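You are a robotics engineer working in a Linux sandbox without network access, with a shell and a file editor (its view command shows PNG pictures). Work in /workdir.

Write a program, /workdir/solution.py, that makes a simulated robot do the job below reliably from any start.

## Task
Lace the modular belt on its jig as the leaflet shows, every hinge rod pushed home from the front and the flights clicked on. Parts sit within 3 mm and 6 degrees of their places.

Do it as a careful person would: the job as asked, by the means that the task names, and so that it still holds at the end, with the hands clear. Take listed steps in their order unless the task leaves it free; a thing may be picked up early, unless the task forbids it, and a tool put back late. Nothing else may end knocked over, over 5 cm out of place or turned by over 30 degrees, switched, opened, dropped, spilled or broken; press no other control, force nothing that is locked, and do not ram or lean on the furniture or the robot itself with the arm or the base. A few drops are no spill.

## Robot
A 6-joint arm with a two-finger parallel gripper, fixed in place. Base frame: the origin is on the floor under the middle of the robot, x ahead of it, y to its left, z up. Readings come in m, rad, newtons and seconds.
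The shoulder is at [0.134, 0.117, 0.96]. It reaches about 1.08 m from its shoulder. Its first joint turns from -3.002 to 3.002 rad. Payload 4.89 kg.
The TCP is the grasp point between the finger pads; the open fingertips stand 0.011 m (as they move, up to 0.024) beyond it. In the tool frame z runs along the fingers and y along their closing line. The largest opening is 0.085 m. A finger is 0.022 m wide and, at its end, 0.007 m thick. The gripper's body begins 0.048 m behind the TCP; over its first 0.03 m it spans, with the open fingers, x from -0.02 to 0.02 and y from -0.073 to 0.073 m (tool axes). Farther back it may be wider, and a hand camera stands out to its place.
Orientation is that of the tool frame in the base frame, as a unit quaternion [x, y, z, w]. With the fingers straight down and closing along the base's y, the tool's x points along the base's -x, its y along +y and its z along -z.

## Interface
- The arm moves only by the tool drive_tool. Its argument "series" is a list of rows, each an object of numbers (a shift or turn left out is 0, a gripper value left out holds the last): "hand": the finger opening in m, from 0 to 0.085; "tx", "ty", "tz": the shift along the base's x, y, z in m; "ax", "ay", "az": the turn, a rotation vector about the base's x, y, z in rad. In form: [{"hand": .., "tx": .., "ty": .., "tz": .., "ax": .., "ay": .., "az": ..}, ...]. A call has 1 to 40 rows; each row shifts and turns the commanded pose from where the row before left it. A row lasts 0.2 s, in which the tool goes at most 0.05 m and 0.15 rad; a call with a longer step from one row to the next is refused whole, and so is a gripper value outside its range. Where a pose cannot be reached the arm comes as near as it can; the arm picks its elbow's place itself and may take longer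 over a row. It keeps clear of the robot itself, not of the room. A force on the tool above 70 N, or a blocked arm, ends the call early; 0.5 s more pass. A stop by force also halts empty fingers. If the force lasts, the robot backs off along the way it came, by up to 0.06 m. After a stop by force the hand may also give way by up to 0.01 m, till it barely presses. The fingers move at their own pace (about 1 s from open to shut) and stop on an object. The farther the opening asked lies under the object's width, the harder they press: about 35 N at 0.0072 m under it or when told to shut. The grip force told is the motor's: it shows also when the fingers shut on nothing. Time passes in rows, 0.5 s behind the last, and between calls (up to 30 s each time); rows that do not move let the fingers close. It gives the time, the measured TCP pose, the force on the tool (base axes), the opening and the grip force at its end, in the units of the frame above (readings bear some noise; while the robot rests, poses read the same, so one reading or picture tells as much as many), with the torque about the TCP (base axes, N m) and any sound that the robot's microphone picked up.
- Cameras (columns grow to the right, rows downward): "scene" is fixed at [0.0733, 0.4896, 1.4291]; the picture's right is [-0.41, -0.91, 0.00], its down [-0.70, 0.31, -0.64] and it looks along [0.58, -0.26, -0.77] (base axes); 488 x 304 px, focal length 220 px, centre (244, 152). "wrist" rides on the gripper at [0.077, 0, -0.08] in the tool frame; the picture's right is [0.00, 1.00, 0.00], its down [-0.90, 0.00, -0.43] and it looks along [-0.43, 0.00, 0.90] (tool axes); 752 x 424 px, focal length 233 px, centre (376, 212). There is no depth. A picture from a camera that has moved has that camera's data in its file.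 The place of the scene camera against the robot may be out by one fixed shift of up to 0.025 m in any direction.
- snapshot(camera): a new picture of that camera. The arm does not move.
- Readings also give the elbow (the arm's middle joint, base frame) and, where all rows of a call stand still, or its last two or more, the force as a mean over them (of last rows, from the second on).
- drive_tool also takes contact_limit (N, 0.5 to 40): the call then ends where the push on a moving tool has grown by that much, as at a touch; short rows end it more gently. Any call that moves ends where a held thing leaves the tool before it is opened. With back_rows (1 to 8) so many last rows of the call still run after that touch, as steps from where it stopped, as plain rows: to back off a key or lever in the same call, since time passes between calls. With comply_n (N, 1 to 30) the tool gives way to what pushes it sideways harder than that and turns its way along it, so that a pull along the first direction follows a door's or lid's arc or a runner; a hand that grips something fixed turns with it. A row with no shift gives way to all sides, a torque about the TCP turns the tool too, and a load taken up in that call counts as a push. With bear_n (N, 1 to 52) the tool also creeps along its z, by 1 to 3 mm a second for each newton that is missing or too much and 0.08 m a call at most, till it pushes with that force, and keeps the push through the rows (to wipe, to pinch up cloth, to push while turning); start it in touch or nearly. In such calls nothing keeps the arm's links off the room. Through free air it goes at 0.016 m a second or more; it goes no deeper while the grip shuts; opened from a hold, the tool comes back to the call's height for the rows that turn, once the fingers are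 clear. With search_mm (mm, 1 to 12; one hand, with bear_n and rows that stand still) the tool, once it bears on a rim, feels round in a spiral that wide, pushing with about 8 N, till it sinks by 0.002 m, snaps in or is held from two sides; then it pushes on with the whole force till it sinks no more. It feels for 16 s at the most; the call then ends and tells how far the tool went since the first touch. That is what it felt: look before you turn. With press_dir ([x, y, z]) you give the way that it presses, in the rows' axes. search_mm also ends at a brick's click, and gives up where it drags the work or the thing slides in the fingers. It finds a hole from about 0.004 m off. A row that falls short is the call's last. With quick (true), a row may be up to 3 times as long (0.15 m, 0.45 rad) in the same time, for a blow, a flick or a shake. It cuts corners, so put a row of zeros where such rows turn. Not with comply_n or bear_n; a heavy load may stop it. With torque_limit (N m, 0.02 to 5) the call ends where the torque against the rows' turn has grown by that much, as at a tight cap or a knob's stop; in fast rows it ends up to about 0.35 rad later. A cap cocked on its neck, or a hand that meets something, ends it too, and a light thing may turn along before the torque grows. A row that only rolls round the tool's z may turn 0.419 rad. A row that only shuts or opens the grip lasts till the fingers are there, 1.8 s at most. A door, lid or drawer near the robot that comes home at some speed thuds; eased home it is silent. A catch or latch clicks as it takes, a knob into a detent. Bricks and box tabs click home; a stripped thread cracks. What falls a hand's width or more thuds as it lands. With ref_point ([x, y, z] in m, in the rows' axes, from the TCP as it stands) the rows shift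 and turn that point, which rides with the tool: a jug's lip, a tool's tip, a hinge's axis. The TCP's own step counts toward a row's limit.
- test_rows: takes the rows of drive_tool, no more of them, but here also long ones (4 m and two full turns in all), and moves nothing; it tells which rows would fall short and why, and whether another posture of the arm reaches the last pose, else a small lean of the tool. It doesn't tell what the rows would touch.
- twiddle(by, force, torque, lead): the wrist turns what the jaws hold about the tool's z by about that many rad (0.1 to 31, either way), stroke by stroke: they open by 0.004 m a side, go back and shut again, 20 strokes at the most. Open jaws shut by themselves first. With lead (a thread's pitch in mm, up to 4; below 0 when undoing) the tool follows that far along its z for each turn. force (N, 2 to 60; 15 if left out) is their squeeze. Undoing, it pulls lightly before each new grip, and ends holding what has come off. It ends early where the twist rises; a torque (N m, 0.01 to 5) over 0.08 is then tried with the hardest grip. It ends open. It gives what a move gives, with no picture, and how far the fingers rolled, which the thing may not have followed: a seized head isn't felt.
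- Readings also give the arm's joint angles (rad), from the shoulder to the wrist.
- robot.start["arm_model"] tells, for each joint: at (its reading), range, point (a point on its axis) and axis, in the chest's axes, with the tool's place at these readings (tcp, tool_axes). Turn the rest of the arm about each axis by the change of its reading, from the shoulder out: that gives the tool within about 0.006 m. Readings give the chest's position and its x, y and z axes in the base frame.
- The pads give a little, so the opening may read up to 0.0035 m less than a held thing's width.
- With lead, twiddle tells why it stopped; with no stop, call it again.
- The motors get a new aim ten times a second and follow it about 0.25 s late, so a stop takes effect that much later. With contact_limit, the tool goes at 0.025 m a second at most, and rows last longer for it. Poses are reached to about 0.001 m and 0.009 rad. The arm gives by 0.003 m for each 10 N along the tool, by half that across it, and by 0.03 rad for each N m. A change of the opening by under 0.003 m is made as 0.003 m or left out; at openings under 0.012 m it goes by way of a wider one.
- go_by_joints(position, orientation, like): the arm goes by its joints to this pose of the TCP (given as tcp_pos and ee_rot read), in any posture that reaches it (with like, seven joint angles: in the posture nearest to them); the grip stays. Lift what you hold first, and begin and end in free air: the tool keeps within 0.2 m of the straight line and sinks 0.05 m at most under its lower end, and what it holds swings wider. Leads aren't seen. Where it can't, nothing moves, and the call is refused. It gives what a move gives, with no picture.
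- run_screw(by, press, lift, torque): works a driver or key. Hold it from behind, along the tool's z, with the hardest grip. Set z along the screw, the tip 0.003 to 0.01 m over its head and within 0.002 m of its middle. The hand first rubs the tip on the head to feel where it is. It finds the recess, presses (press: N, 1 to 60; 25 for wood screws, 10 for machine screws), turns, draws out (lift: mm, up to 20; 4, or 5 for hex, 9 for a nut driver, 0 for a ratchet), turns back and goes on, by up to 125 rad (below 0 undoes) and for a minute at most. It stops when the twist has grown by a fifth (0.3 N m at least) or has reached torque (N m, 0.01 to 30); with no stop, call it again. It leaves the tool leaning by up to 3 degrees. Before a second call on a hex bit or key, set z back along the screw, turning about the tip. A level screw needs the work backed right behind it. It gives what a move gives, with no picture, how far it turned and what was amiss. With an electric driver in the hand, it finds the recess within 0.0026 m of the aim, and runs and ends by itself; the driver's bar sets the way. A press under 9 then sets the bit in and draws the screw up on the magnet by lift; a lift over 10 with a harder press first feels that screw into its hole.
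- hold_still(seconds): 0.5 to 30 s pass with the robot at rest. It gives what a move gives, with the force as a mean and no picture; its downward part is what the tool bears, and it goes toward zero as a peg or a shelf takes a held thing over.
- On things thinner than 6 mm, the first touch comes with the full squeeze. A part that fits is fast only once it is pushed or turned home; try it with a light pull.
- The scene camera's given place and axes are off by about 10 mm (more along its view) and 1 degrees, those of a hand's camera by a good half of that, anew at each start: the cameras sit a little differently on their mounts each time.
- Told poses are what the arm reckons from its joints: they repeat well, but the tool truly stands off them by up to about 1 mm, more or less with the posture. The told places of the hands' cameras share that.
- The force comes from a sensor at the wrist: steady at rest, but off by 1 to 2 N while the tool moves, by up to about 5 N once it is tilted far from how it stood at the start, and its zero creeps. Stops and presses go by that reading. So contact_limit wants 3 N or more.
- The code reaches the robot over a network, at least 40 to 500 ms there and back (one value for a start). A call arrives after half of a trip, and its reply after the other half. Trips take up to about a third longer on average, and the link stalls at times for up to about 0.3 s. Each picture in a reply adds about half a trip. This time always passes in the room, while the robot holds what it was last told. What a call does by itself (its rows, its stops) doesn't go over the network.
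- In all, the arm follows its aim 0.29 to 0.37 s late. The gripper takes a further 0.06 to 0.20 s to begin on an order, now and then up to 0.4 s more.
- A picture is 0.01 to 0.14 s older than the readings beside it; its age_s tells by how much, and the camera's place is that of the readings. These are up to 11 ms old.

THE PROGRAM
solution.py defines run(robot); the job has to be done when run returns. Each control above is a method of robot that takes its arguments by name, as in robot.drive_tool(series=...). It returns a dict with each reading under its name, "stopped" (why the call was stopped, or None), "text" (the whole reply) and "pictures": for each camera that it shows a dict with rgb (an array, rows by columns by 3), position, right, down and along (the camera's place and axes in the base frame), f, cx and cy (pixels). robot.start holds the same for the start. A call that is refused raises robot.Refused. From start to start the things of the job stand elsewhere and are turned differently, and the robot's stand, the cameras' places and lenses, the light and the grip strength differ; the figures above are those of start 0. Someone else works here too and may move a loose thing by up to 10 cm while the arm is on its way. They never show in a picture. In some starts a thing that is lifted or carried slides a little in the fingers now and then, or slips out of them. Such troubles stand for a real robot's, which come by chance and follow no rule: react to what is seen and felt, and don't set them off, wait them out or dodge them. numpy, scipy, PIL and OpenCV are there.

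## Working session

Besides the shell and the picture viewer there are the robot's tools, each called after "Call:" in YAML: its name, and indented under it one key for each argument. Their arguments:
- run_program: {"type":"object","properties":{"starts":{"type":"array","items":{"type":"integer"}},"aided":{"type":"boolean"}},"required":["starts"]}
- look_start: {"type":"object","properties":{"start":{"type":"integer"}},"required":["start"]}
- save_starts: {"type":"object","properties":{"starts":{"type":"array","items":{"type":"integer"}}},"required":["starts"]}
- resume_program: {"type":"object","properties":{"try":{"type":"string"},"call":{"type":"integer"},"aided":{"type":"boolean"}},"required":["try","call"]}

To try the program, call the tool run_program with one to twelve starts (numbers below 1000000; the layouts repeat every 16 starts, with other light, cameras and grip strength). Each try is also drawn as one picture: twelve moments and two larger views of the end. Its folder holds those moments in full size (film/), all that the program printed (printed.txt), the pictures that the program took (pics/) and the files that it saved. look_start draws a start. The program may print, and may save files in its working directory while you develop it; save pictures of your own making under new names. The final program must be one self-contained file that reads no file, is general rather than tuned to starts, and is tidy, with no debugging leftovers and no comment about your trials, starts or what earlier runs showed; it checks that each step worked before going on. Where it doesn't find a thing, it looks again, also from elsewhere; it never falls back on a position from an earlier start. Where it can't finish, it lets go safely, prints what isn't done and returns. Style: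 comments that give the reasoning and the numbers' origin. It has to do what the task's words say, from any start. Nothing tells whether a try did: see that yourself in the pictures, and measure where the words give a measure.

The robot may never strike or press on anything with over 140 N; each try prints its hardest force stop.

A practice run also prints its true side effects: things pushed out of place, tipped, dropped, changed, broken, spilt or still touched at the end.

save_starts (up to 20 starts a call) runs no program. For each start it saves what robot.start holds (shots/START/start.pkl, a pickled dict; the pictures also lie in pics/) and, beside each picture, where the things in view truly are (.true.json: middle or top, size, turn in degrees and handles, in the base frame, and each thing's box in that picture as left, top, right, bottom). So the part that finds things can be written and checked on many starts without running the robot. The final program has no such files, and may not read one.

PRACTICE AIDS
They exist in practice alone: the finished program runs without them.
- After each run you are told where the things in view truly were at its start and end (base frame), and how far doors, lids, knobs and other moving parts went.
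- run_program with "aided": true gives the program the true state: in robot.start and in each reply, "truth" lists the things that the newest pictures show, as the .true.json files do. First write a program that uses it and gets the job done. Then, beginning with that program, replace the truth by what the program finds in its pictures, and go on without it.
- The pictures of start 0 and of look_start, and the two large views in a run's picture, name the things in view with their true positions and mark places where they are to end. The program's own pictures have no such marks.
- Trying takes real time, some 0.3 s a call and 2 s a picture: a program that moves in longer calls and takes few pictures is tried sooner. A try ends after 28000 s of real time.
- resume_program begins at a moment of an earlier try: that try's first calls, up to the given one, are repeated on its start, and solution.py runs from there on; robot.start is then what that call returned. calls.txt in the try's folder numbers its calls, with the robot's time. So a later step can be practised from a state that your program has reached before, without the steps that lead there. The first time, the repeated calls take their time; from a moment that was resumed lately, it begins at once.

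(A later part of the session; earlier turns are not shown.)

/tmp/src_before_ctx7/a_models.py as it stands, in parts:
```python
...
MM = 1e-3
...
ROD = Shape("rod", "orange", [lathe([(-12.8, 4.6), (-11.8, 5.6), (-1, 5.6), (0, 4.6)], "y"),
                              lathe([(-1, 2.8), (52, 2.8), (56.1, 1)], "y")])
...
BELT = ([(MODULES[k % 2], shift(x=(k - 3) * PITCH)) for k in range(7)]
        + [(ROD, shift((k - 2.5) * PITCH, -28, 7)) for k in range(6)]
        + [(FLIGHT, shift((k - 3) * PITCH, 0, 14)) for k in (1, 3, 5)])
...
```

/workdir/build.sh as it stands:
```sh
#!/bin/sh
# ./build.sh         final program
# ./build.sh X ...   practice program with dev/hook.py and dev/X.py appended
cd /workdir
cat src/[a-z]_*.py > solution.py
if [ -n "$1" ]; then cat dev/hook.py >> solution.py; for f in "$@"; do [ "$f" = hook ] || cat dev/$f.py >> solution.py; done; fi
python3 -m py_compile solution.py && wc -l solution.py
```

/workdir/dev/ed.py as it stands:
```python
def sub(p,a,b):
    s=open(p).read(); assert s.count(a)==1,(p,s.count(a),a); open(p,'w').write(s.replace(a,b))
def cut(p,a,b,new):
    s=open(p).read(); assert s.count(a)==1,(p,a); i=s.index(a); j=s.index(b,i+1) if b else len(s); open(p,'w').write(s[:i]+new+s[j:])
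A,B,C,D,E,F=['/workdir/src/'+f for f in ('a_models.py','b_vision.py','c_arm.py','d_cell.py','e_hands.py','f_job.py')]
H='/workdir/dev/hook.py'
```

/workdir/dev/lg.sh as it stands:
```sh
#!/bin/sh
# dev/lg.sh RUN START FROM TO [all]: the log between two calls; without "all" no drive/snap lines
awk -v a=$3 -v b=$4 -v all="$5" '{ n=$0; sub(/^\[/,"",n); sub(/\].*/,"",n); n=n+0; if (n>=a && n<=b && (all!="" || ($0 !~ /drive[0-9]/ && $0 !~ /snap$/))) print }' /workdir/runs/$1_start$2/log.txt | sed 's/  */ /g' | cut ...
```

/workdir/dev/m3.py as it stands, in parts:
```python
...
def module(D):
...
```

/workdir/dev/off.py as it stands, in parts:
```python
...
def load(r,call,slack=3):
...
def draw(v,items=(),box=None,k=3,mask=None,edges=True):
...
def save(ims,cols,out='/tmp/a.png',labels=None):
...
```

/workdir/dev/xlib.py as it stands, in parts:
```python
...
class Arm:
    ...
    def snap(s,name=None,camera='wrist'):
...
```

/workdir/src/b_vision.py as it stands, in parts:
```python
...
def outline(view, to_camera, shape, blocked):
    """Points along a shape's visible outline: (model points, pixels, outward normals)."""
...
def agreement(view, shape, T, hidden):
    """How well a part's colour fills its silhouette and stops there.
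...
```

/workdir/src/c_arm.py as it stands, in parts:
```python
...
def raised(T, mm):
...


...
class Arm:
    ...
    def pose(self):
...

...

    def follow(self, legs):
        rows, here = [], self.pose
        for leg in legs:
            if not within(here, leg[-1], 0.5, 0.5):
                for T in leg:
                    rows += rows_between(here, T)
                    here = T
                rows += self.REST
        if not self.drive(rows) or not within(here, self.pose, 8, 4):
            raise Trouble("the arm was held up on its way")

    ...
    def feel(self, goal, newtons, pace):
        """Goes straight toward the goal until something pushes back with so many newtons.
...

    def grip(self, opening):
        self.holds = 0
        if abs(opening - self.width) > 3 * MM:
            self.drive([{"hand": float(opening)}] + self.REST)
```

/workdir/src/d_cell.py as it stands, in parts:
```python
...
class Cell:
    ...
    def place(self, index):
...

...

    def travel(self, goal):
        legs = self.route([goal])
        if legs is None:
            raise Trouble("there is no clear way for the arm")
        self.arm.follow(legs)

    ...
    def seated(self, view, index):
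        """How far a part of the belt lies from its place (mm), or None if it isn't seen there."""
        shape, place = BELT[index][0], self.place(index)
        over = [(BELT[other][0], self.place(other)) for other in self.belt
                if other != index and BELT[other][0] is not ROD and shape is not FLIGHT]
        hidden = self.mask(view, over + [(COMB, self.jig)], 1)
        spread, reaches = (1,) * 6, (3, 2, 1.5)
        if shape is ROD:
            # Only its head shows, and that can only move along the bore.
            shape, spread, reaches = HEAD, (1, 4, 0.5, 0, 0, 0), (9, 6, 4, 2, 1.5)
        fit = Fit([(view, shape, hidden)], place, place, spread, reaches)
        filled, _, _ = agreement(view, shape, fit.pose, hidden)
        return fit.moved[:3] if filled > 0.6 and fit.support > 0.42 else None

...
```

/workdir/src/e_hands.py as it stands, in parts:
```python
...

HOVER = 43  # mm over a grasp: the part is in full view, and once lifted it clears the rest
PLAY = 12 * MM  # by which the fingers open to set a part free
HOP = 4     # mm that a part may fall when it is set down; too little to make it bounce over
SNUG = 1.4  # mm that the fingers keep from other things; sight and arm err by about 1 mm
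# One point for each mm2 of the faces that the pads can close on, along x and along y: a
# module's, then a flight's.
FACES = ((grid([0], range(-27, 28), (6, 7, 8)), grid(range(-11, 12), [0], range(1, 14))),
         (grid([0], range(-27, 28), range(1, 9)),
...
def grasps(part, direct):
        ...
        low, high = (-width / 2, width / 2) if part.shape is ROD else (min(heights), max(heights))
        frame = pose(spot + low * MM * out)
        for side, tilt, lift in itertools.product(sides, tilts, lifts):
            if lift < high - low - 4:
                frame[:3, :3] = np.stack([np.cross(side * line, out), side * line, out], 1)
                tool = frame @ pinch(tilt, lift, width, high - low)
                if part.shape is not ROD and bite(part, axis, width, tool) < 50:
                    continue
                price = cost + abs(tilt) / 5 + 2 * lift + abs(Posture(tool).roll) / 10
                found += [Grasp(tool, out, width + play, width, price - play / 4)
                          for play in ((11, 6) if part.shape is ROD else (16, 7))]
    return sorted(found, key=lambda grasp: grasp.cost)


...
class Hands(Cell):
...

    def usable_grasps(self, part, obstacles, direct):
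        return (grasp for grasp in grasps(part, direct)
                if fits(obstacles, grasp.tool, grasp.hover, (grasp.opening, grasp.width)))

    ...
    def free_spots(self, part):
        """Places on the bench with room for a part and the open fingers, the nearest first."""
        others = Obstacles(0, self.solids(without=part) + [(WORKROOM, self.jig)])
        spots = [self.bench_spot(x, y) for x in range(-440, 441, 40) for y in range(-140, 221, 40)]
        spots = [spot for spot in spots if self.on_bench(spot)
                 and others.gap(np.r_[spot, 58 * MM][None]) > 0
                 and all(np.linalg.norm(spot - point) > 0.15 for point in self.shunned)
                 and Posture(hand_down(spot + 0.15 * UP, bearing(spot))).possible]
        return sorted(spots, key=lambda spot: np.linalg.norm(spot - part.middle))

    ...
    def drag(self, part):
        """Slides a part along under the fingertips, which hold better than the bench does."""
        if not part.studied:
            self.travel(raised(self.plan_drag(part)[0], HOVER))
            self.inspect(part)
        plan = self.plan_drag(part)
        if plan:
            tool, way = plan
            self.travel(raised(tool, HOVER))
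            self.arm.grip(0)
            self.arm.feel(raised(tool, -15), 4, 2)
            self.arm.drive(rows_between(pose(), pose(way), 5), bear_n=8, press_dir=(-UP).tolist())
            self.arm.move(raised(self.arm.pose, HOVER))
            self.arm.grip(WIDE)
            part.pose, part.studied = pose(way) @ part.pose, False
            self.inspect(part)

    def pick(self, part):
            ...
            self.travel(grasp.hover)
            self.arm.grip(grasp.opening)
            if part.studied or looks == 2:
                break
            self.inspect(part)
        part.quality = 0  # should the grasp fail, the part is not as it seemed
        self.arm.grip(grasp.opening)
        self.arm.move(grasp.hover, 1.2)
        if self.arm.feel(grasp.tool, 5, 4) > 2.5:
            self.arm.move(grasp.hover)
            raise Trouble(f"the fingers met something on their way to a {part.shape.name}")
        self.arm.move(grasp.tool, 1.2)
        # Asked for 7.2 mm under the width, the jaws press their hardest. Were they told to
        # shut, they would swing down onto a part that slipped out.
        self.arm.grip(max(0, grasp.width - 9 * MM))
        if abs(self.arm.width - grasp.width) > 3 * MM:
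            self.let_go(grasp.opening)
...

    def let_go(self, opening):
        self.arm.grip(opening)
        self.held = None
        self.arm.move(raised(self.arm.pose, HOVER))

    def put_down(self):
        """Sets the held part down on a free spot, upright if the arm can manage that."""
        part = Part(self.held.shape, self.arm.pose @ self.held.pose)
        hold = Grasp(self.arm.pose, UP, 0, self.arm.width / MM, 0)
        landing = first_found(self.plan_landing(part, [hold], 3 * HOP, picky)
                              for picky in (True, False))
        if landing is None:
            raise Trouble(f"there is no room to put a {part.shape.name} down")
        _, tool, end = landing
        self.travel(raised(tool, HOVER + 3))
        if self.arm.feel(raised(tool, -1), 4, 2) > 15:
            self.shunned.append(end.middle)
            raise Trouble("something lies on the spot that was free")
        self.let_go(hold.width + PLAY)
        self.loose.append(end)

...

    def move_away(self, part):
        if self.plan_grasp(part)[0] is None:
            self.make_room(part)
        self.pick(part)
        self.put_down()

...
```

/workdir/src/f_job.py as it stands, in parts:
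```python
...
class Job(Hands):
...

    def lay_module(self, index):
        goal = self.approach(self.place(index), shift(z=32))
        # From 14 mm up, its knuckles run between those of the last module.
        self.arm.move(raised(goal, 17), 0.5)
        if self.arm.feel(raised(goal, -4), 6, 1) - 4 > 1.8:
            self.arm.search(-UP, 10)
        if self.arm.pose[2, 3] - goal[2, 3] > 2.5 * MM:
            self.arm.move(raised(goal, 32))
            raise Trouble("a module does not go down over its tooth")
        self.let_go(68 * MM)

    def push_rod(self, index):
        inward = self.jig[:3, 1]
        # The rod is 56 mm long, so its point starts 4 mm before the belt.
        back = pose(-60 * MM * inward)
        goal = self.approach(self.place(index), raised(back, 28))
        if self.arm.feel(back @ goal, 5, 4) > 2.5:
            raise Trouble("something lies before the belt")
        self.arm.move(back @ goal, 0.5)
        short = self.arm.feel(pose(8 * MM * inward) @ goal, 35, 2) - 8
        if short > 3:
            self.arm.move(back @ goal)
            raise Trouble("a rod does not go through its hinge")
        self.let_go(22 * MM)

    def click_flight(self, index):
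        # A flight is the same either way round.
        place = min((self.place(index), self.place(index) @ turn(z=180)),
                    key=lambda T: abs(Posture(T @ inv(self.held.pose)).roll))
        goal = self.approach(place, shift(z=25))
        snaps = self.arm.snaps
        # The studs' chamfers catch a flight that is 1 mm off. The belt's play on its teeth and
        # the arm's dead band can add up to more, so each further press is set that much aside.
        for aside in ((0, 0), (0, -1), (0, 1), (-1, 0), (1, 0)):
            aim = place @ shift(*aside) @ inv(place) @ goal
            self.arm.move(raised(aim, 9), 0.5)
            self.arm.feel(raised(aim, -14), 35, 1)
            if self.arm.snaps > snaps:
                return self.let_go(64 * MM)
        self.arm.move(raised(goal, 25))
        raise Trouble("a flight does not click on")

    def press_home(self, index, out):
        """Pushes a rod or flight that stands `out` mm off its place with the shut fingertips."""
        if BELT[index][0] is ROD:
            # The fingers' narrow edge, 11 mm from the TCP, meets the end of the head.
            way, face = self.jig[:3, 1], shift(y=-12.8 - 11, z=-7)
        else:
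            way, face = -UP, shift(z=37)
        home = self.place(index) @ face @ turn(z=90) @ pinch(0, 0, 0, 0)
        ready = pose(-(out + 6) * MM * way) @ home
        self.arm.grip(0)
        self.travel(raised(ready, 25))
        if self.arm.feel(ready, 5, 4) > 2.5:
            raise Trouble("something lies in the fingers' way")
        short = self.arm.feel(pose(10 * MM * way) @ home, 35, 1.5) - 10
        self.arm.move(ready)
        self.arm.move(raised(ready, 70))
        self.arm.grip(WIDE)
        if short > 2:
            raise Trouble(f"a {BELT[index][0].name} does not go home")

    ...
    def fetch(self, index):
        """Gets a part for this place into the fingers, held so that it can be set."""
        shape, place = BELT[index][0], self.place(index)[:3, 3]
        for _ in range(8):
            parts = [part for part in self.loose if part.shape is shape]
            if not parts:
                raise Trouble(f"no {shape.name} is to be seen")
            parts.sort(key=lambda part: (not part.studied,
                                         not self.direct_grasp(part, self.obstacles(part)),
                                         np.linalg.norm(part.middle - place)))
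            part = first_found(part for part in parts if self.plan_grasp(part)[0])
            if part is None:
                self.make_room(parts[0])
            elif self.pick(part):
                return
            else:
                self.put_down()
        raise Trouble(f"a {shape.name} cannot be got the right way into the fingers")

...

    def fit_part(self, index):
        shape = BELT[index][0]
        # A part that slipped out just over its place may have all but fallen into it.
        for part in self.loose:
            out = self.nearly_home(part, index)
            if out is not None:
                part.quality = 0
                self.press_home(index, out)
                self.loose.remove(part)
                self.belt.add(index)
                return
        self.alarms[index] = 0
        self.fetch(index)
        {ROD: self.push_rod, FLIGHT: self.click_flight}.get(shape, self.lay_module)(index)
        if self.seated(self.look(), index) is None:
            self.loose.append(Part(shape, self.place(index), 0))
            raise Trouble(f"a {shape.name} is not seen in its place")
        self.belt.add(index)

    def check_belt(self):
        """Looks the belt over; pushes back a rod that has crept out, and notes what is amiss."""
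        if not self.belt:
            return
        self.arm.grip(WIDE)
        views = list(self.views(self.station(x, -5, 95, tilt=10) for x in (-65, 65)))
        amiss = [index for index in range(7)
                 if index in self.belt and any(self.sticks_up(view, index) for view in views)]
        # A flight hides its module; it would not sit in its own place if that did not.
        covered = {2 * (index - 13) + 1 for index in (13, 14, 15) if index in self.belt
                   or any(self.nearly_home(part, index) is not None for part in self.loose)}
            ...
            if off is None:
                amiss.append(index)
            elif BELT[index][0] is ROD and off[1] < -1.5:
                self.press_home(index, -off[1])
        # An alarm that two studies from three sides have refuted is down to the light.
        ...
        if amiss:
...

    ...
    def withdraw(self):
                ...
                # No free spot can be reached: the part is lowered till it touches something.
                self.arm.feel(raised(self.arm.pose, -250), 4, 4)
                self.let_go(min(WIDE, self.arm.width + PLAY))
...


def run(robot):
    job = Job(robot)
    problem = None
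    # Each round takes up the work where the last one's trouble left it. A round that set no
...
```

```bash
cd /workdir; cat > /tmp/e.py <<'E'
import sys; sys.path.insert(0,'/workdir/dev')
from ed import *
sub(E,'''SNUG = 1.4  # mm that the fingers keep from other things; sight and arm err by about 1 mm
''','''SNUG = 1.4  # mm that the fingers keep from other things; sight and arm err by about 1 mm
TOUCH = 5   # N that count as meeting something; the sensor errs by 2 N while the arm moves
PRESS = 35  # N for a rod or a flight; push fits go home under 30 N at the most
''')
cut(E,"HOVER = 43","# One point for each mm2",'''HOVER = 43      # mm over a grasp: the part is in full view, and once lifted it clears the rest
PLAY = 12 * MM  # by which the fingers open to set a part free
HOP = 4         # mm that a part may fall when it is set down; too little to bounce it over
SNUG = 1.4      # mm that the fingers keep from other things; sight and arm err by about 1 mm
TOUCH = 5       # N that count as meeting something; the sensor errs by 2 N while the arm moves
PRESS = 35      # N for a rod or a flight; push fits go home under 30 N at the most
''')
sub(E,"self.arm.feel(raised(tool, -15), 4, 2)","self.arm.feel(raised(tool, -15), TOUCH - 1, 2)")
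sub(E,"self.arm.feel(raised(tool, -15), TOUCH - 1, 2)","self.arm.feel(raised(tool, -15), TOUCH, 2)")
sub(E,"self.arm.feel(grasp.tool, 5, 4)","self.arm.feel(grasp.tool, TOUCH, 4)")
sub(E,'''        if self.arm.feel(raised(tool, -1), 4, 2) > 15:
''','''        # A part that has sunk in the fingers touches early, but not by more than its height.
        if self.arm.feel(raised(tool, -1), TOUCH, 2) > 15:
''')
sub(F,'''        # From 14 mm up, its knuckles run between those of the last module.
''','''        # From 14 mm up, its knuckles run between those of the last module, with a millimetre
        # of play; where they land on them instead, it is felt into the gaps. The aim lies 4 mm
        # too deep, for the arm gives.
''')
sub(F,"self.arm.feel(raised(goal, -4), 6, 1)","self.arm.feel(raised(goal, -4), TOUCH + 1, 1)")
sub(F,"self.arm.feel(back @ goal, 5, 4)","self.arm.feel(back @ goal, TOUCH, 4)")
sub(F,'''        short = self.arm.feel(pose(8 * MM * inward) @ goal, 35, 2) - 8
''','''        # Sideways the arm gives by 5 mm under the full push, so the aim lies beyond home.
        short = self.arm.feel(pose(8 * MM * inward) @ goal, PRESS, 2) - 8
''')
sub(F,'''        # The studs' chamfers catch a flight that is 1 mm off. The belt's play on its teeth and
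        # the arm's dead band can add up to more, so each further press is set that much aside.
''','''        # The studs' chamfers catch a flight that is 1 mm off. The belt's play on its teeth and
        # the arm's dead band can add up to more, so each further press is set that much aside.
        # A press begins over the 5.4 mm studs and aims deeper than the 10.5 mm that the arm gives.
''')
sub(F,"self.arm.feel(raised(aim, -14), 35, 1)","self.arm.feel(raised(aim, -14), PRESS, 1)")
sub(F,"self.arm.feel(ready, 5, 4)","self.arm.feel(ready, TOUCH, 4)")
sub(F,"@ home, 35, 1.5)","@ home, PRESS, 1.5)")
sub(F,"self.arm.feel(raised(self.arm.pose, -250), 4, 4)","self.arm.feel(raised(self.arm.pose, -250), TOUCH, 4)")
sub(F,'''    def lay_module(self, index):
''','''    def lay_module(self, index):
        """Lowers the held module over its tooth."""
''')
sub(F,'''    def push_rod(self, index):
''','''    def push_rod(self, index):
        """Pushes the held rod through its hinge from the front, till its head meets the belt."""
''')
sub(F,'''    def click_flight(self, index):
''','''    def click_flight(self, index):
        """Presses the held flight onto its module's studs, till it is heard to snap."""
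''')
sub(F,'''    def fit_part(self, index):
''','''    def fit_part(self, index):
        """Sets one entry of BELT and looks whether it is in its place."""
''')
sub(F,'''        shape, place = BELT[index][0], self.place(index)[:3, 3]
        for _ in range(8):
''','''        shape, place = BELT[index][0], self.place(index)[:3, 3]
        # An awkward part takes up to four moves: out of its corner, over, upright, to the belt.
        for _ in range(8):
''')
sub(F,'''            elif BELT[index][0] is ROD and off[1] < -1.5:
''','''            elif BELT[index][0] is ROD and off[1] < -1.5:  # half of the 3 mm allowed
''')
sub(F,'''def run(robot):
''','''def run(robot):
    """Laces the belt, draws the arm back and prints how far the job got."""
''')
sub(E,'''    def let_go(self, opening):
''','''    def let_go(self, opening):
        """Opens the fingers no wider than need be, and lifts them clear."""
''')
sub(E,'''    def move_away(self, part):
''','''    def move_away(self, part):
        """Takes a part that is in the way to a free spot."""
''')
sub(E,'''    def usable_grasps(self, part, obstacles, direct):
''','''    def usable_grasps(self, part, obstacles, direct):
        """The grasps for which the hand has room and reach, the best first."""
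''')
sub(E,'''                price = cost + abs(tilt) / 5''','''                # Upright, deep grasps with the fingers opened wide forgive the most.
                price = cost + abs(tilt) / 5''')
sub(E,'''        """Places on the bench with room for a part and the open fingers, the nearest first."""
''','''        """Places on the bench with room for a part and the open fingers, the nearest first."""
        # The open fingers reach 49 mm from the middle, and a part may roll a little.
''')
sub(D,'''    def travel(self, goal):
''','''    def travel(self, goal):
        """Takes the tool to a pose by a way that is clear of all that is known."""
''')
sub(D,'''        filled, _, _ = agreement(view, shape, fit.pose, hidden)
        return fit.moved[:3]''','''        # White on bright steel shows only about half of its outline.
        filled, _, _ = agreement(view, shape, fit.pose, hidden)
        return fit.moved[:3]''')
sub(C,'''    def follow(self, legs):
''','''    def follow(self, legs):
        """Runs a route, halting at each corner so that the arm's lag does not cut it."""
''')
sub(C,'''    def grip(self, opening):
''','''    def grip(self, opening):
        """Sets the opening; the gripper makes no change of under 3 mm."""
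''')
E
python3 /tmp/e.py; awk 'length>100 {print FILENAME":"FNR": "length": "$0}' src/*.py; grep -n "feel(" src/*.py; ./build.sh x6
```

```text
src/c_arm.py:227:    def feel(self, goal, newtons, pace):
src/e_hands.py:221:            self.arm.feel(raised(tool, -15), TOUCH, 2)
src/e_hands.py:245:        if self.arm.feel(grasp.tool, TOUCH, 4) > 2.5:
src/e_hands.py:322:        if self.arm.feel(raised(tool, -1), TOUCH, 2) > 15:
src/f_job.py:19:        if self.arm.feel(raised(goal, -4), TOUCH + 1, 1) - 4 > 1.8:
src/f_job.py:32:        if self.arm.feel(back @ goal, TOUCH, 4) > 2.5:
src/f_job.py:36:        short = self.arm.feel(pose(8 * MM * inward) @ goal, PRESS, 2) - 8
src/f_job.py:55:            self.arm.feel(raised(aim, -14), PRESS, 1)
src/f_job.py:72:        if self.arm.feel(ready, TOUCH, 4) > 2.5:
src/f_job.py:74:        short = self.arm.feel(pose(10 * MM * way) @ home, PRESS, 1.5) - 10
src/f_job.py:199:                self.arm.feel(raised(self.arm.pose, -250), TOUCH, 4)
2075 solution.py
```

```bash
cd /workdir; sed -i 's/raised(goal, -4), TOUCH + 1, 1)/raised(goal, -4), TOUCH, 1)/' src/f_job.py; ./build.sh x6
```

```text
2075 solution.py
```

Call:
run_program:
  starts: [48,49,51,53,54,57,58,63]
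  aided: true

```text
start 48: the program ran to its end; ended at 1210 s after 536 calls; force stops 0; side effects: none; picture: runs/029_start48/film.png
truly, at the start (base frame, m): plain belt module middle [0.371, 0.47, 0.747], turned 27.0 degrees; studded belt module middle [0.486, 0.637, 0.75], turned -89.0 degrees; plain belt module middle [0.339, 0.652, 0.747], turned -61.0 degrees; studded belt module middle [0.263, 0.589, 0.75], turned -43.0 degrees; plain belt module middle [0.425, 0.845, 0.747], turned -68.0 degrees; studded belt module middle [0.415, 0.377, 0.75], turned -97.0 degrees; plain belt module middle [0.604, 0.446, 0.747], turned 97.0 degrees; hinge rod middle [0.571, 0.229, 0.759], turned -56.0 degrees; hinge rod middle [0.59, 0.2, 0.759], turned -56.0 degrees; hinge rod middle [0.609, 0.172, 0.759], turned -56.0 degrees; hinge rod middle [0.628, 0.144, 0.759], turned -56.0 degrees; hinge rod middle [0.647, 0.116, 0.759], turned -56.0 degrees; hinge rod middle [0.666, 0.088, 0.759], turned -56.0 degrees; belt flight middle [0.715, 0.428, 0.747], turned -152.0 degrees; belt flight middle [0.754, 0.282, 0.758], turned -70.0 degrees; belt flight middle [0.784, 0.144, 0.758], turned -61.0 degrees
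truly, at the end (base frame, m): plain belt module middle [0.424, 0.523, 0.771], turned -44.0 degrees; studded belt module middle [0.509, 0.438, 0.774], turned -44.0 degrees; plain belt module middle [0.537, 0.41, 0.771], turned -45.0 degrees; studded belt module middle [0.566, 0.382, 0.774], turned -45.0 degrees; plain belt module middle [0.594, 0.354, 0.771], turned -45.0 degrees; studded belt module middle [0.453, 0.495, 0.774], turned -45.0 degrees; plain belt module middle [0.481, 0.467, 0.771], turned -44.0 degrees; hinge rod middle [0.433, 0.504, 0.77], turned -44.0 degrees; hinge rod middle [0.462, 0.476, 0.77], turned -45.0 degrees; hinge rod middle [0.575, 0.364, 0.77], turned -132.0 degrees; hinge rod middle [0.547, 0.392, 0.77], turned -44.0 degrees; hinge rod middle [0.49, 0.448, 0.77], turned -43.0 degrees; hinge rod middle [0.518, 0.419, 0.77], turned -44.0 degrees; belt flight middle [0.566, 0.382, 0.797], turned -45.0 degrees; belt flight middle [0.453, 0.495, 0.797], turned -45.0 degrees; belt flight middle [0.509, 0.438, 0.797], turned 135.0 degrees
cpu 94 pics 128 belt 16

start 49: the program ran to its end; ended at 1079 s after 435 calls; force stops 0; side effects: none; picture: runs/029_start49/film.png
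truly, at the start (base frame, m): plain belt module middle [0.168, 0.578, 0.747], turned 52.0 degrees; studded belt module middle [0.021, 0.718, 0.75], turned 150.0 degrees; plain belt module middle [0.31, 0.429, 0.747], turned 119.0 degrees; studded belt module middle [0.263, 0.737, 0.75], turned -145.0 degrees; plain belt module middle [0.367, 0.623, 0.747], turned 17.0 degrees; studded belt module middle [0.471, 0.538, 0.75], turned 53.0 degrees; plain belt module middle [0.307, 0.882, 0.747], turned 147.0 degrees; hinge rod middle [0.386, 0.32, 0.759], turned -25.0 degrees; hinge rod middle [0.417, 0.306, 0.759], turned -25.0 degrees; hinge rod middle [0.447, 0.291, 0.759], turned -25.0 degrees; hinge rod middle [0.478, 0.276, 0.759], turned -25.0 degrees; hinge rod middle [0.509, 0.262, 0.759], turned -25.0 degrees; hinge rod middle [0.54, 0.247, 0.759], turned -25.0 degrees; belt flight middle [0.546, 0.398, 0.758], turned -43.0 degrees; belt flight middle [0.638, 0.39, 0.758], turned -60.0 degrees; belt flight middle [0.649, 0.307, 0.758], turned -40.0 degrees
truly, at the end (base frame, m): plain belt module middle [0.396, 0.481, 0.771], turned -44.0 degrees; studded belt module middle [0.155, 0.693, 0.75], turned -46.0 degrees; plain belt module middle [0.339, 0.537, 0.771], turned -45.0 degrees; studded belt module middle [0.367, 0.509, 0.774], turned -44.0 degrees; plain belt module middle [0.283, 0.594, 0.771], turned -44.0 degrees; studded belt module middle [0.311, 0.566, 0.774], turned -44.0 degrees; plain belt module middle [0.58, 0.495, 0.747], turned -44.0 degrees; hinge rod middle [0.293, 0.575, 0.77], turned -43.0 degrees; hinge rod middle [0.321, 0.547, 0.77], turned -44.0 degrees; hinge rod middle [0.348, 0.518, 0.77], turned -44.0 degrees; hinge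 rod middle [0.377, 0.49, 0.77], turned -46.0 degrees; hinge rod middle [0.467, 0.61, 0.744], turned -43.0 degrees; hinge rod middle [0.523, 0.551, 0.744], turned -47.0 degrees; belt flight middle [0.546, 0.398, 0.758], turned -43.0 degrees; belt flight middle [0.638, 0.39, 0.758], turned -60.0 degrees; belt flight middle [0.649, 0.307, 0.758], turned -40.0 degrees
cpu 88 pics 108 belt 9

start 51: the program ran to its end; ended at 1102 s after 470 calls; force stops 0; side effects: none; picture: runs/029_start51/film.png
truly, at the start (base frame, m): plain belt module middle [0.118, 0.527, 0.747], turned 37.0 degrees; studded belt module middle [0.266, 0.836, 0.75], turned 112.0 degrees; plain belt module middle [0.055, 0.707, 0.747], turned -54.0 degrees; studded belt module middle [0.121, 0.821, 0.75], turned 152.0 degrees; plain belt module middle [0.404, 0.585, 0.747], turned 173.0 degrees; studded belt module middle [0.205, 0.556, 0.75], turned -33.0 degrees; plain belt module middle [0.163, 0.672, 0.747], turned -178.0 degrees; hinge rod middle [0.53, 0.308, 0.759], turned -40.0 degrees; hinge rod middle [0.556, 0.286, 0.759], turned -40.0 degrees; hinge rod middle [0.582, 0.264, 0.759], turned -40.0 degrees; hinge rod middle [0.608, 0.242, 0.759], turned -40.0 degrees; hinge rod middle [0.634, 0.22, 0.759], turned -40.0 degrees; hinge rod middle [0.66, 0.198, 0.759], turned -40.0 degrees; belt flight middle [0.537, 0.42, 0.751], turned 58.0 degrees; belt flight middle [0.635, 0.349, 0.758], turned -54.0 degrees; belt flight middle [0.68, 0.295, 0.758], turned -46.0 degrees
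truly, at the end (base frame, m): plain belt module middle [0.339, 0.538, 0.771], turned -45.0 degrees; studded belt module middle [0.368, 0.509, 0.774], turned -45.0 degrees; plain belt module middle [0.453, 0.425, 0.771], turned -45.0 degrees; studded belt module middle [0.424, 0.453, 0.774], turned -45.0 degrees; plain belt module middle [0.283, 0.594, 0.771], turned -43.0 degrees; studded belt module middle [0.312, 0.566, 0.774], turned -46.0 degrees; plain belt module middle [0.396, 0.481, 0.771], turned -45.0 degrees; hinge rod middle [0.293, 0.576, 0.77], turned -43.0 degrees; hinge rod middle [0.32, 0.547, 0.77], turned -45.0 degrees; hinge rod middle [0.349, 0.519, 0.77], turned -44.0 degrees; hinge rod middle [0.377, 0.49, 0.77], turned -44.0 degrees; hinge rod middle [0.405, 0.463, 0.77], turned 135.0 degrees; hinge rod middle [0.433, 0.434, 0.77], turned -45.0 degrees; belt flight middle [0.424, 0.453, 0.797], turned 135.0 degrees; belt flight middle [0.312, 0.566, 0.797], turned 135.0 degrees; belt flight middle [0.368, 0.509, 0.797], turned 135.0 degrees
cpu 72 pics 112 belt 16

start 53: the program ran to its end; ended at 3326 s after 1194 calls; force stops 0; side effects: none; picture: runs/029_start53/film.png
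truly, at the start (base frame, m): plain belt module middle [0.432, 0.711, 0.747], turned 44.0 degrees; studded belt module middle [0.264, 0.701, 0.75], turned -4.0 degrees; plain belt module middle [0.56, 0.658, 0.747], turned -19.0 degrees; studded belt module middle [0.449, 0.423, 0.75], turned 162.0 degrees; plain belt module middle [0.367, 0.486, 0.747], turned 42.0 degrees; studded belt module middle [0.193, 0.821, 0.75], turned 85.0 degrees; plain belt module middle [0.389, 0.84, 0.747], turned -80.0 degrees; hinge rod middle [0.705, 0.308, 0.759], turned -80.0 degrees; hinge rod middle [0.711, 0.274, 0.759], turned -80.0 degrees; hinge rod middle [0.717, 0.241, 0.759], turned -80.0 degrees; hinge rod middle [0.723, 0.207, 0.759], turned -80.0 degrees; hinge rod middle [0.729, 0.174, 0.759], turned -80.0 degrees; hinge rod middle [0.735, 0.141, 0.759], turned -80.0 degrees; belt flight middle [0.706, 0.51, 0.758], turned -20.0 degrees; belt flight middle [0.78, 0.454, 0.758], turned -23.0 degrees; belt flight middle [0.88, 0.41, 0.758], turned -13.0 degrees
truly, at the end (base frame, m): plain belt module middle [0.424, 0.594, 0.771], turned -44.0 degrees; studded belt module middle [0.51, 0.509, 0.774], turned -45.0 degrees; plain belt module middle [0.537, 0.481, 0.771], turned -44.0 degrees; studded belt module middle [0.453, 0.566, 0.774], turned -45.0 degrees; plain belt module middle [0.481, 0.538, 0.771], turned -45.0 degrees; studded belt module middle [0.566, 0.453, 0.774], turned -45.0 degrees; plain belt module middle [0.594, 0.425, 0.771], turned -45.0 degrees; hinge rod middle [0.434, 0.575, 0.77], turned -46.0 degrees; hinge rod middle [0.462, 0.547, 0.77], turned -45.0 degrees; hinge rod middle [0.519, 0.49, 0.77], turned -44.0 degrees; hinge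 rod middle [0.547, 0.462, 0.77], turned -43.0 degrees; hinge rod middle [0.575, 0.434, 0.77], turned -44.0 degrees; hinge rod middle [0.491, 0.519, 0.77], turned -45.0 degrees; belt flight middle [0.453, 0.566, 0.797], turned -45.0 degrees; belt flight middle [0.51, 0.509, 0.797], turned -45.0 degrees; belt flight middle [0.861, 0.408, 0.768], turned -45.0 degrees
cpu 539 pics 326 belt 15

start 54: the program ran to its end; ended at 742 s after 326 calls; force stops 0; side effects: none; picture: runs/029_start54/film.png
truly, at the start (base frame, m): plain belt module middle [0.274, 0.873, 0.747], turned 146.0 degrees; studded belt module middle [0.343, 0.445, 0.75], turned 178.0 degrees; plain belt module middle [0.093, 0.864, 0.747], turned -172.0 degrees; studded belt module middle [0.236, 0.538, 0.75], turned -142.0 degrees; plain belt module middle [0.501, 0.647, 0.747], turned 69.0 degrees; studded belt module middle [0.169, 0.582, 0.75], turned 136.0 degrees; plain belt module middle [0.269, 0.72, 0.747], turned 77.0 degrees; hinge rod middle [0.633, 0.277, 0.759], turned -80.0 degrees; hinge rod middle [0.639, 0.244, 0.759], turned -80.0 degrees; hinge rod middle [0.645, 0.21, 0.759], turned -80.0 degrees; hinge rod middle [0.651, 0.177, 0.759], turned -80.0 degrees; hinge rod middle [0.657, 0.143, 0.759], turned -80.0 degrees; belt flight middle [0.699, 0.495, 0.747], turned 21.0 degrees; belt flight middle [0.761, 0.407, 0.758], turned -37.0 degrees; belt flight middle [0.804, 0.354, 0.758], turned -46.0 degrees
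truly, at the end (base frame, m): plain belt module middle [0.467, 0.48, 0.771], turned -45.0 degrees; studded belt module middle [0.382, 0.566, 0.774], turned -45.0 degrees; plain belt module middle [0.523, 0.424, 0.771], turned -45.0 degrees; studded belt module middle [0.438, 0.509, 0.774], turned -45.0 degrees; plain belt module middle [0.41, 0.538, 0.771], turned -45.0 degrees; studded belt module middle [0.495, 0.452, 0.774], turned -47.0 degrees; plain belt module middle [0.353, 0.594, 0.771], turned -45.0 degrees; hinge rod middle [0.567, 0.35, 0.744], turned -73.0 degrees; hinge rod middle [0.633, 0.277, 0.759], turned -80.0 degrees; hinge rod middle [0.639, 0.244, 0.759], turned -80.0 degrees; hinge rod middle [0.645, 0.21, 0.759], turned -80.0 degrees; hinge rod middle [0.651, 0.177, 0.759], turned -80.0 degrees; hinge rod middle [0.657, 0.143, 0.759], turned -80.0 degrees; belt flight middle [0.699, 0.495, 0.747], turned 21.0 degrees; belt flight middle [0.761, 0.407, 0.758], turned -37.0 degrees; belt flight middle [0.804, 0.354, 0.758], turned -46.0 degrees
cpu 57 pics 101 belt 7

start 57: the program ran to its end; ended at 1230 s after 496 calls; force stops 0; side effects: none; picture: runs/029_start57/film.png
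truly, at the start (base frame, m): plain belt module middle [0.258, 0.726, 0.747], turned -48.0 degrees; studded belt module middle [0.135, 0.52, 0.75], turned -88.0 degrees; plain belt module middle [-0.042, 0.869, 0.747], turned 66.0 degrees; studded belt module middle [0.024, 0.714, 0.75], turned 136.0 degrees; plain belt module middle [0.447, 0.498, 0.747], turned -17.0 degrees; studded belt module middle [0.327, 0.58, 0.75], turned 136.0 degrees; plain belt module middle [-0.002, 0.601, 0.747], turned -45.0 degrees; hinge rod middle [0.447, 0.352, 0.759], turned -64.0 degrees; hinge rod middle [0.461, 0.321, 0.759], turned -64.0 degrees; hinge rod middle [0.476, 0.291, 0.759], turned -64.0 degrees; hinge rod middle [0.491, 0.26, 0.759], turned -64.0 degrees; hinge rod middle [0.506, 0.23, 0.759], turned -64.0 degrees; hinge rod middle [0.521, 0.199, 0.759], turned -64.0 degrees; belt flight middle [0.484, 0.43, 0.758], turned -25.0 degrees; belt flight middle [0.604, 0.425, 0.747], turned 102.0 degrees; belt flight middle [0.593, 0.322, 0.758], turned -44.0 degrees
truly, at the end (base frame, m): plain belt module middle [0.212, 0.594, 0.771], turned -45.0 degrees; studded belt module middle [0.24, 0.566, 0.774], turned -43.0 degrees; plain belt module middle [0.382, 0.424, 0.771], turned -45.0 degrees; studded belt module middle [0.354, 0.453, 0.774], turned -44.0 degrees; plain belt module middle [0.269, 0.537, 0.771], turned -45.0 degrees; studded belt module middle [0.297, 0.509, 0.774], turned -43.0 degrees; plain belt module middle [0.326, 0.481, 0.771], turned -45.0 degrees; hinge rod middle [0.221, 0.575, 0.77], turned -43.0 degrees; hinge rod middle [0.25, 0.547, 0.77], turned -43.0 degrees; hinge rod middle [0.278, 0.518, 0.77], turned -44.0 degrees;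 hinge rod middle [0.307, 0.491, 0.77], turned -44.0 degrees; hinge rod middle [0.335, 0.462, 0.77], turned -45.0 degrees; hinge rod middle [0.364, 0.433, 0.77], turned -43.0 degrees; belt flight middle [0.24, 0.566, 0.797], turned 137.0 degrees; belt flight middle [0.354, 0.453, 0.797], turned 135.0 degrees; belt flight middle [0.297, 0.509, 0.797], turned 137.0 degrees
cpu 88 pics 126 belt 16

start 58: the program ran to its end; ended at 1342 s after 548 calls; force stops 0; side effects: none; picture: runs/029_start58/film.png
truly, at the start (base frame, m): plain belt module middle [0.208, 0.604, 0.747], turned -161.0 degrees; studded belt module middle [0.339, 0.907, 0.75], turned 100.0 degrees; plain belt module middle [0.473, 0.442, 0.747], turned -110.0 degrees; studded belt module middle [0.135, 0.709, 0.75], turned 160.0 degrees; plain belt module middle [0.535, 0.656, 0.747], turned -23.0 degrees; studded belt module middle [0.383, 0.763, 0.75], turned -131.0 degrees; plain belt module middle [0.101, 0.919, 0.747], turned -34.0 degrees; hinge rod middle [0.597, 0.366, 0.759], turned -25.0 degrees; hinge rod middle [0.628, 0.352, 0.759], turned -25.0 degrees; hinge rod middle [0.658, 0.337, 0.759], turned -25.0 degrees; hinge rod middle [0.689, 0.323, 0.759], turned -25.0 degrees; hinge rod middle [0.72, 0.308, 0.759], turned -25.0 degrees; hinge rod middle [0.751, 0.294, 0.759], turned -25.0 degrees; belt flight middle [0.663, 0.527, 0.758], turned -65.0 degrees; belt flight middle [0.591, 0.537, 0.758], turned -54.0 degrees; belt flight middle [0.82, 0.483, 0.758], turned -69.0 degrees
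truly, at the end (base frame, m): plain belt module middle [0.353, 0.665, 0.771], turned -45.0 degrees; studded belt module middle [0.495, 0.523, 0.774], turned -46.0 degrees; plain belt module middle [0.467, 0.552, 0.771], turned -43.0 degrees; studded belt module middle [0.438, 0.58, 0.774], turned -45.0 degrees; plain belt module middle [0.41, 0.608, 0.771], turned -44.0 degrees; studded belt module middle [0.382, 0.636, 0.774], turned -45.0 degrees; plain belt module middle [0.524, 0.495, 0.771], turned -46.0 degrees; hinge rod middle [0.363, 0.646, 0.77], turned -44.0 degrees; hinge rod middle [0.391, 0.617, 0.77], turned -44.0 degrees; hinge rod middle [0.505, 0.504, 0.77], turned -46.0 degrees; hinge rod middle [0.419, 0.59, 0.77], turned -44.0 degrees; hinge rod middle [0.447, 0.561, 0.77], turned -44.0 degrees; hinge rod middle [0.477, 0.533, 0.77], turned -44.0 degrees; belt flight middle [0.438, 0.58, 0.797], turned -44.0 degrees; belt flight middle [0.382, 0.636, 0.797], turned -45.0 degrees; belt flight middle [0.495, 0.523, 0.797], turned 135.0 degrees
cpu 101 pics 132 belt 16

start 63: the program ran to its end; ended at 1149 s after 474 calls; force stops 0; side effects: none; picture: runs/029_start63/film.png
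truly, at the start (base frame, m): plain belt module middle [0.324, 0.823, 0.747], turned -147.0 degrees; studded belt module middle [0.225, 0.68, 0.75], turned -68.0 degrees; plain belt module middle [0.308, 0.446, 0.747], turned -19.0 degrees; studded belt module middle [0.151, 0.792, 0.75], turned 162.0 degrees; plain belt module middle [0.497, 0.646, 0.747], turned -135.0 degrees; studded belt module middle [0.133, 0.642, 0.75], turned -116.0 degrees; plain belt module middle [0.249, 0.554, 0.747], turned 137.0 degrees; hinge rod middle [0.55, 0.223, 0.759], turned -48.0 degrees; hinge rod middle [0.573, 0.198, 0.759], turned -48.0 degrees; hinge rod middle [0.595, 0.172, 0.759], turned -48.0 degrees; hinge rod middle [0.618, 0.147, 0.759], turned -48.0 degrees; belt flight middle [0.595, 0.465, 0.747], turned -93.0 degrees; belt flight middle [0.751, 0.44, 0.758], turned -46.0 degrees; belt flight middle [0.849, 0.341, 0.758], turned -20.0 degrees
truly, at the end (base frame, m): plain belt module middle [0.559, 0.389, 0.771], turned -45.0 degrees; studded belt module middle [0.417, 0.53, 0.774], turned -45.0 degrees; plain belt module middle [0.389, 0.558, 0.771], turned -44.0 degrees; studded belt module middle [0.531, 0.417, 0.774], turned -46.0 degrees; plain belt module middle [0.446, 0.502, 0.771], turned -45.0 degrees; studded belt module middle [0.474, 0.474, 0.774], turned -45.0 degrees; plain belt module middle [0.502, 0.446, 0.771], turned -44.0 degrees; hinge rod middle [0.397, 0.539, 0.77], turned -45.0 degrees; hinge rod middle [0.426, 0.511, 0.77], turned -45.0 degrees; hinge rod middle [0.455, 0.483, 0.77], turned -44.0 degrees; hinge rod middle [0.483, 0.455, 0.77], turned -43.0 degrees; hinge rod middle [0.512, 0.427, 0.77], turned -44.0 degrees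; hinge rod middle [0.54, 0.398, 0.77], turned -45.0 degrees; belt flight middle [0.531, 0.417, 0.797], turned 135.0 degrees; belt flight middle [0.417, 0.53, 0.797], turned -46.0 degrees; belt flight middle [0.474, 0.474, 0.797], turned -44.0 degrees
cpu 72 pics 110 belt 16
```

```bash
cd /workdir; grep -c INJECT runs/029_*/log.txt | tr '\n' ' '; echo; for s in 49 54; do echo "== $s"; grep "INJECT\|PRINT\|studied:\|BUG" runs/029_start$s/log.txt | sed 's/  */ /g' | cut -c1-170; done
```

```text
runs/029_start48/log.txt:5 runs/029_start49/log.txt:3 runs/029_start51/log.txt:3 runs/029_start53/log.txt:9 runs/029_start54/log.txt:2 runs/029_start57/log.txt:4 runs/029_start58/log.txt:4 runs/029_start63/log.txt:4 
== 49
[57] INJECT drop of studded module at [-50.1 21.4 31.7]
[59] PRINT Looking again: a part was let go for practice.
[67] studied: 0.84 studded module q=1.00 at [-39.4 78. -14.3] yaw 10.4 tilt 0 err [-0.73 -0.1 0.79] yaw 0.4 tilt 0
[123] INJECT drop of studded module at [-13.5 4. 31.5]
[125] PRINT Looking again: a part was let go for practice.
[133] studied: 0.87 studded module q=1.00 at [-5.5 2.6 19.9] yaw -48.5 tilt 19 err [-0.96 -0.47 0.95] yaw 0.5 tilt 19
[182] INJECT drop of plain module at [41. 1.5 31.9]
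[184] PRINT Looking again: a part was let go for practice.
[192] studied: 0.64 plain module q=1.00 at [39.8 -0.6 7.1] yaw -44.9 tilt 1 err [-1.19 -0.68 1.1 ] yaw 0.1 tilt 0
[334] PRINT Looking again: a part slipped out of the fingers.
[343] studied: 0.6 rod q=1.00 at [ 98.1 -60.8 -15.1] yaw -34.8 tilt 5 err [-0.33 -0.46 0.86] yaw -2.8 tilt 30
[380] PRINT Looking again: a studded module has come out of its place.
[386] studied: 0.75 studded module q=1.00 at [77.4 1.3 17.9] yaw -43.0 tilt 24 err [-0.18 0.15 0.92] yaw -0.0 tilt 23
[392] studied: 0.62 plain module q=1.00 at [118.5 5.1 14.3] yaw -41.7 tilt 18 err [-0.37 -0.24 1.34] yaw -0.7 tilt 17
[424] PRINT Looking again: something lies on the spot that was free.
[427] PRINT Looking again: something lies on the spot that was free.
[430] PRINT Looking again: something lies on the spot that was free.
[435] PRINT Not done: something lies on the spot that was free. Not in place: 1 x plain module, 1 x studded module, 2 x rod, 3 x flight.
== 54
[112] INJECT drop of plain module at [-11.3 17.8 31.3]
[114] PRINT Looking again: a part was let go for practice.
[122] studied: 0.85 plain module q=1.00 at [-16.1 16.9 24.2] yaw -21.8 tilt 10 err [-0.34 0.92 1.37] yaw 0.2 tilt 9
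[231] INJECT drop of rod at [195.3 -37.6 51.6]
[233] PRINT Looking again: a part was let go for practice.
[241] studied: 0.9 rod q=1.00 at [202.9 -22.7 -19.8] yaw -72.9 tilt 3 err [-0.34 0.8 1.55] yaw 0.1 tilt 3
[256] PRINT Looking again: the fingers met something on their way to a rod.
[264] studied: 0.91 rod q=1.00 at [202.8 -22.6 -19.8] yaw -72.9 tilt 3 err [-0.36 0.91 1.53] yaw 0.1 tilt 3
[278] PRINT Looking again: the fingers met something on their way to a rod.
[286] studied: 0.89 rod q=1.00 at [203. -22.6 -19.9] yaw -72.8 tilt 3 err [-0.23 0.8 1.48] yaw 0.2 tilt 3
[301] PRINT Looking again: the fingers met something on their way to a rod.
[309] studied: 0.89 rod q=1.00 at [202.9 -22.6 -19.8] yaw -72.9 tilt 3 err [-0.31 0.86 1.61] yaw 0.1 tilt 3
[323] PRINT Looking again: the fingers met something on their way to a rod.
[326] PRINT Not done: the fingers met something on their way to a rod. Not in place: 6 x rod, 3 x flight.
```

```bash
cd /workdir; dev/lg.sh 029 54 249 256 all | cut -c1-170; echo ======; dev/lg.sh 029 49 328 336 all | cut -c1-170;  dev/lg.sh 029 49 343 381 | grep -v "flight q" | cut -c1-170
```

```text
[249] snap
[250] drive6 t=561.1 p=[64.8 -5.3 94.9] F=[-0.6 0.5 0.1] w=85.1/0.0 
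[251] snap
[251] > fit_part 7
[251] > pick rod q=1.00 at [202.9 -22.7 -19.8] yaw -72.9 tilt 3
[252] drive10 t=564.2 p=[186.9 -52.3 45.7] F=[-0.5 0.1 0.3] w=85.1/0.0 
[253] drive3 t=566.3 p=[186.9 -52.3 45.8] F=[-0.8 -0.1 0.2] w=22.9/0.1 
[254] drive11 {'contact_limit': 5} t=569.4 p=[187. -52.3 6.4] F=[-0.5 1.1 1.1] w=22.9/0.1 stopped in row 11 
[255] drive4 t=570.9 p=[186.6 -53.1 45.9] F=[-0.1 0.5 -0.5] w=22.9/0.0 
[256] drive3 t=572.2 p=[187. -52.3 45.9] F=[-0.8 0.5 -0.3] w=22.9/0.0 
[256] !! Trouble in pick : the fingers met something on their way to a rod
[256] !! Trouble in fit_part : the fingers met something on their way to a rod
[256] PRINT Looking again: the fingers met something on their way to a rod.
[256] > free_hand
======
[328] drive11 {'contact_limit': 5} t=760.5 p=[317.2 -95.9 11.5] F=[ 0.2 -0.2 0.3] w=21.6/0.1 
[329] drive3 t=762.3 p=[317.3 -95.9 11.6] F=[ 0.7 -0. 0.6] w=10.8/17.8 
[330] drive5 t=764.2 p=[318.2 -95.8 55.5] F=[ 0.2 -0.4 -0.3] w=10.8/18.0 
[330] > push_rod 12
[331] drive12 t=767.4 p=[ 100. -100.4 51.5] F=[ 0.6 -0.5 0.5] w=10.8/17.4 
[332] snap
[332] held: steady 120/0.88 [-0.05 0.07 -0.37 -0. -0. 0.24] slid 125/0.91 [-1.29 0.07 1.43 -0.01 -0.66 0.25] err [-0.9 0.27 1.2 ] yaw -0.1 tilt 1
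[333] drive8 {'contact_limit': 5} t=770.3 p=[ 99.7 -100.6 23.5] F=[-0.1 -0.2 0.4] w=10.8/17.7 
[334] drive35 {'contact_limit': 35} t=778.1 p=[100.3 -37.5 24.6] F=[ 0.4 -21.6 8.4] w=5.2/7.7 
[334] !! Trouble in push_rod : a part slipped out of the fingers
[334] !! Trouble in fit_part : a part slipped out of the fingers
[334] PRINT Looking again: a part slipped out of the fingers.
[334] > free_hand
[335] drive5 t=780.0 p=[ 99. -31.7 65. ] F=[-3.8 0. -2.3] w=5.6/7.3 
[336] drive3 t=781.4 p=[ 99.2 -36.7 67.6] F=[-6.4 1.1 -3.5] w=6.0/8.3 
[343] studied: 0.6 rod q=1.00 at [ 98.1 -60.8 -15.1] yaw -34.8 tilt 5 err [-0.33 -0.46 0.86] yaw -2.8 tilt 30
[343] > locate_leaflet
[345] leaflet [ 99.2 254.3 -24. ] -60.54770727652664
[345] > take_stock
[349] rod q=1.00 at [ 98.1 -60.8 -15.1] yaw -34.8 tilt 5
[349] > clear_jig
[349] > move_away rod q=1.00 at [ 98.1 -60.8 -15.1] yaw -34.8 tilt 5
[349] > pick rod q=1.00 at [ 98.1 -60.8 -15.1] yaw -34.8 tilt 5
[355] > put_down
[357] > let_go 0.0172
[359] > check_belt
[364] seated 7 [ 1.5 -0.53 -0.07]
[364] seated 10 [ 0.43 -1.63 -0.02]
[364] > press_home 10 1.6293775985621928
[372] seated 11 [ 0.31 -1.64 0. ]
[372] > press_home 11 1.6398582417711869
[380] !! Trouble in check_belt : a studded module has come out of its place
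[380] PRINT Looking again: a studded module has come out of its place.
[380] > free_hand
[380] > restock
[380] > study studded module [80. -0. 9.7]
```

```bash
cd /workdir; cat > /tmp/q.py <<'E'
import sys; sys.path.insert(0,'/workdir/dev')
from off import *
import glob
ims=[];labs=[]
def snaps(r): return sorted(int(f[-7:-4]) for f in glob.glob(r+'/s[0-9][0-9][0-9].pkl'))
for r,cs in (('029_start54',[237,241]),('029_start49',[339,343])):
    r='/workdir/runs/'+r
    for c in cs:
        c=max(k for k in snaps(r) if k<=c)
        job,v=load(r,c); ims.append(draw(v,(),(226,90,526,300),2)); labs.append(f'{r[-3:]} {c}')
save(ims,2,labels=labs)
E
python3 /tmp/q.py
```

```text
(no output)
```

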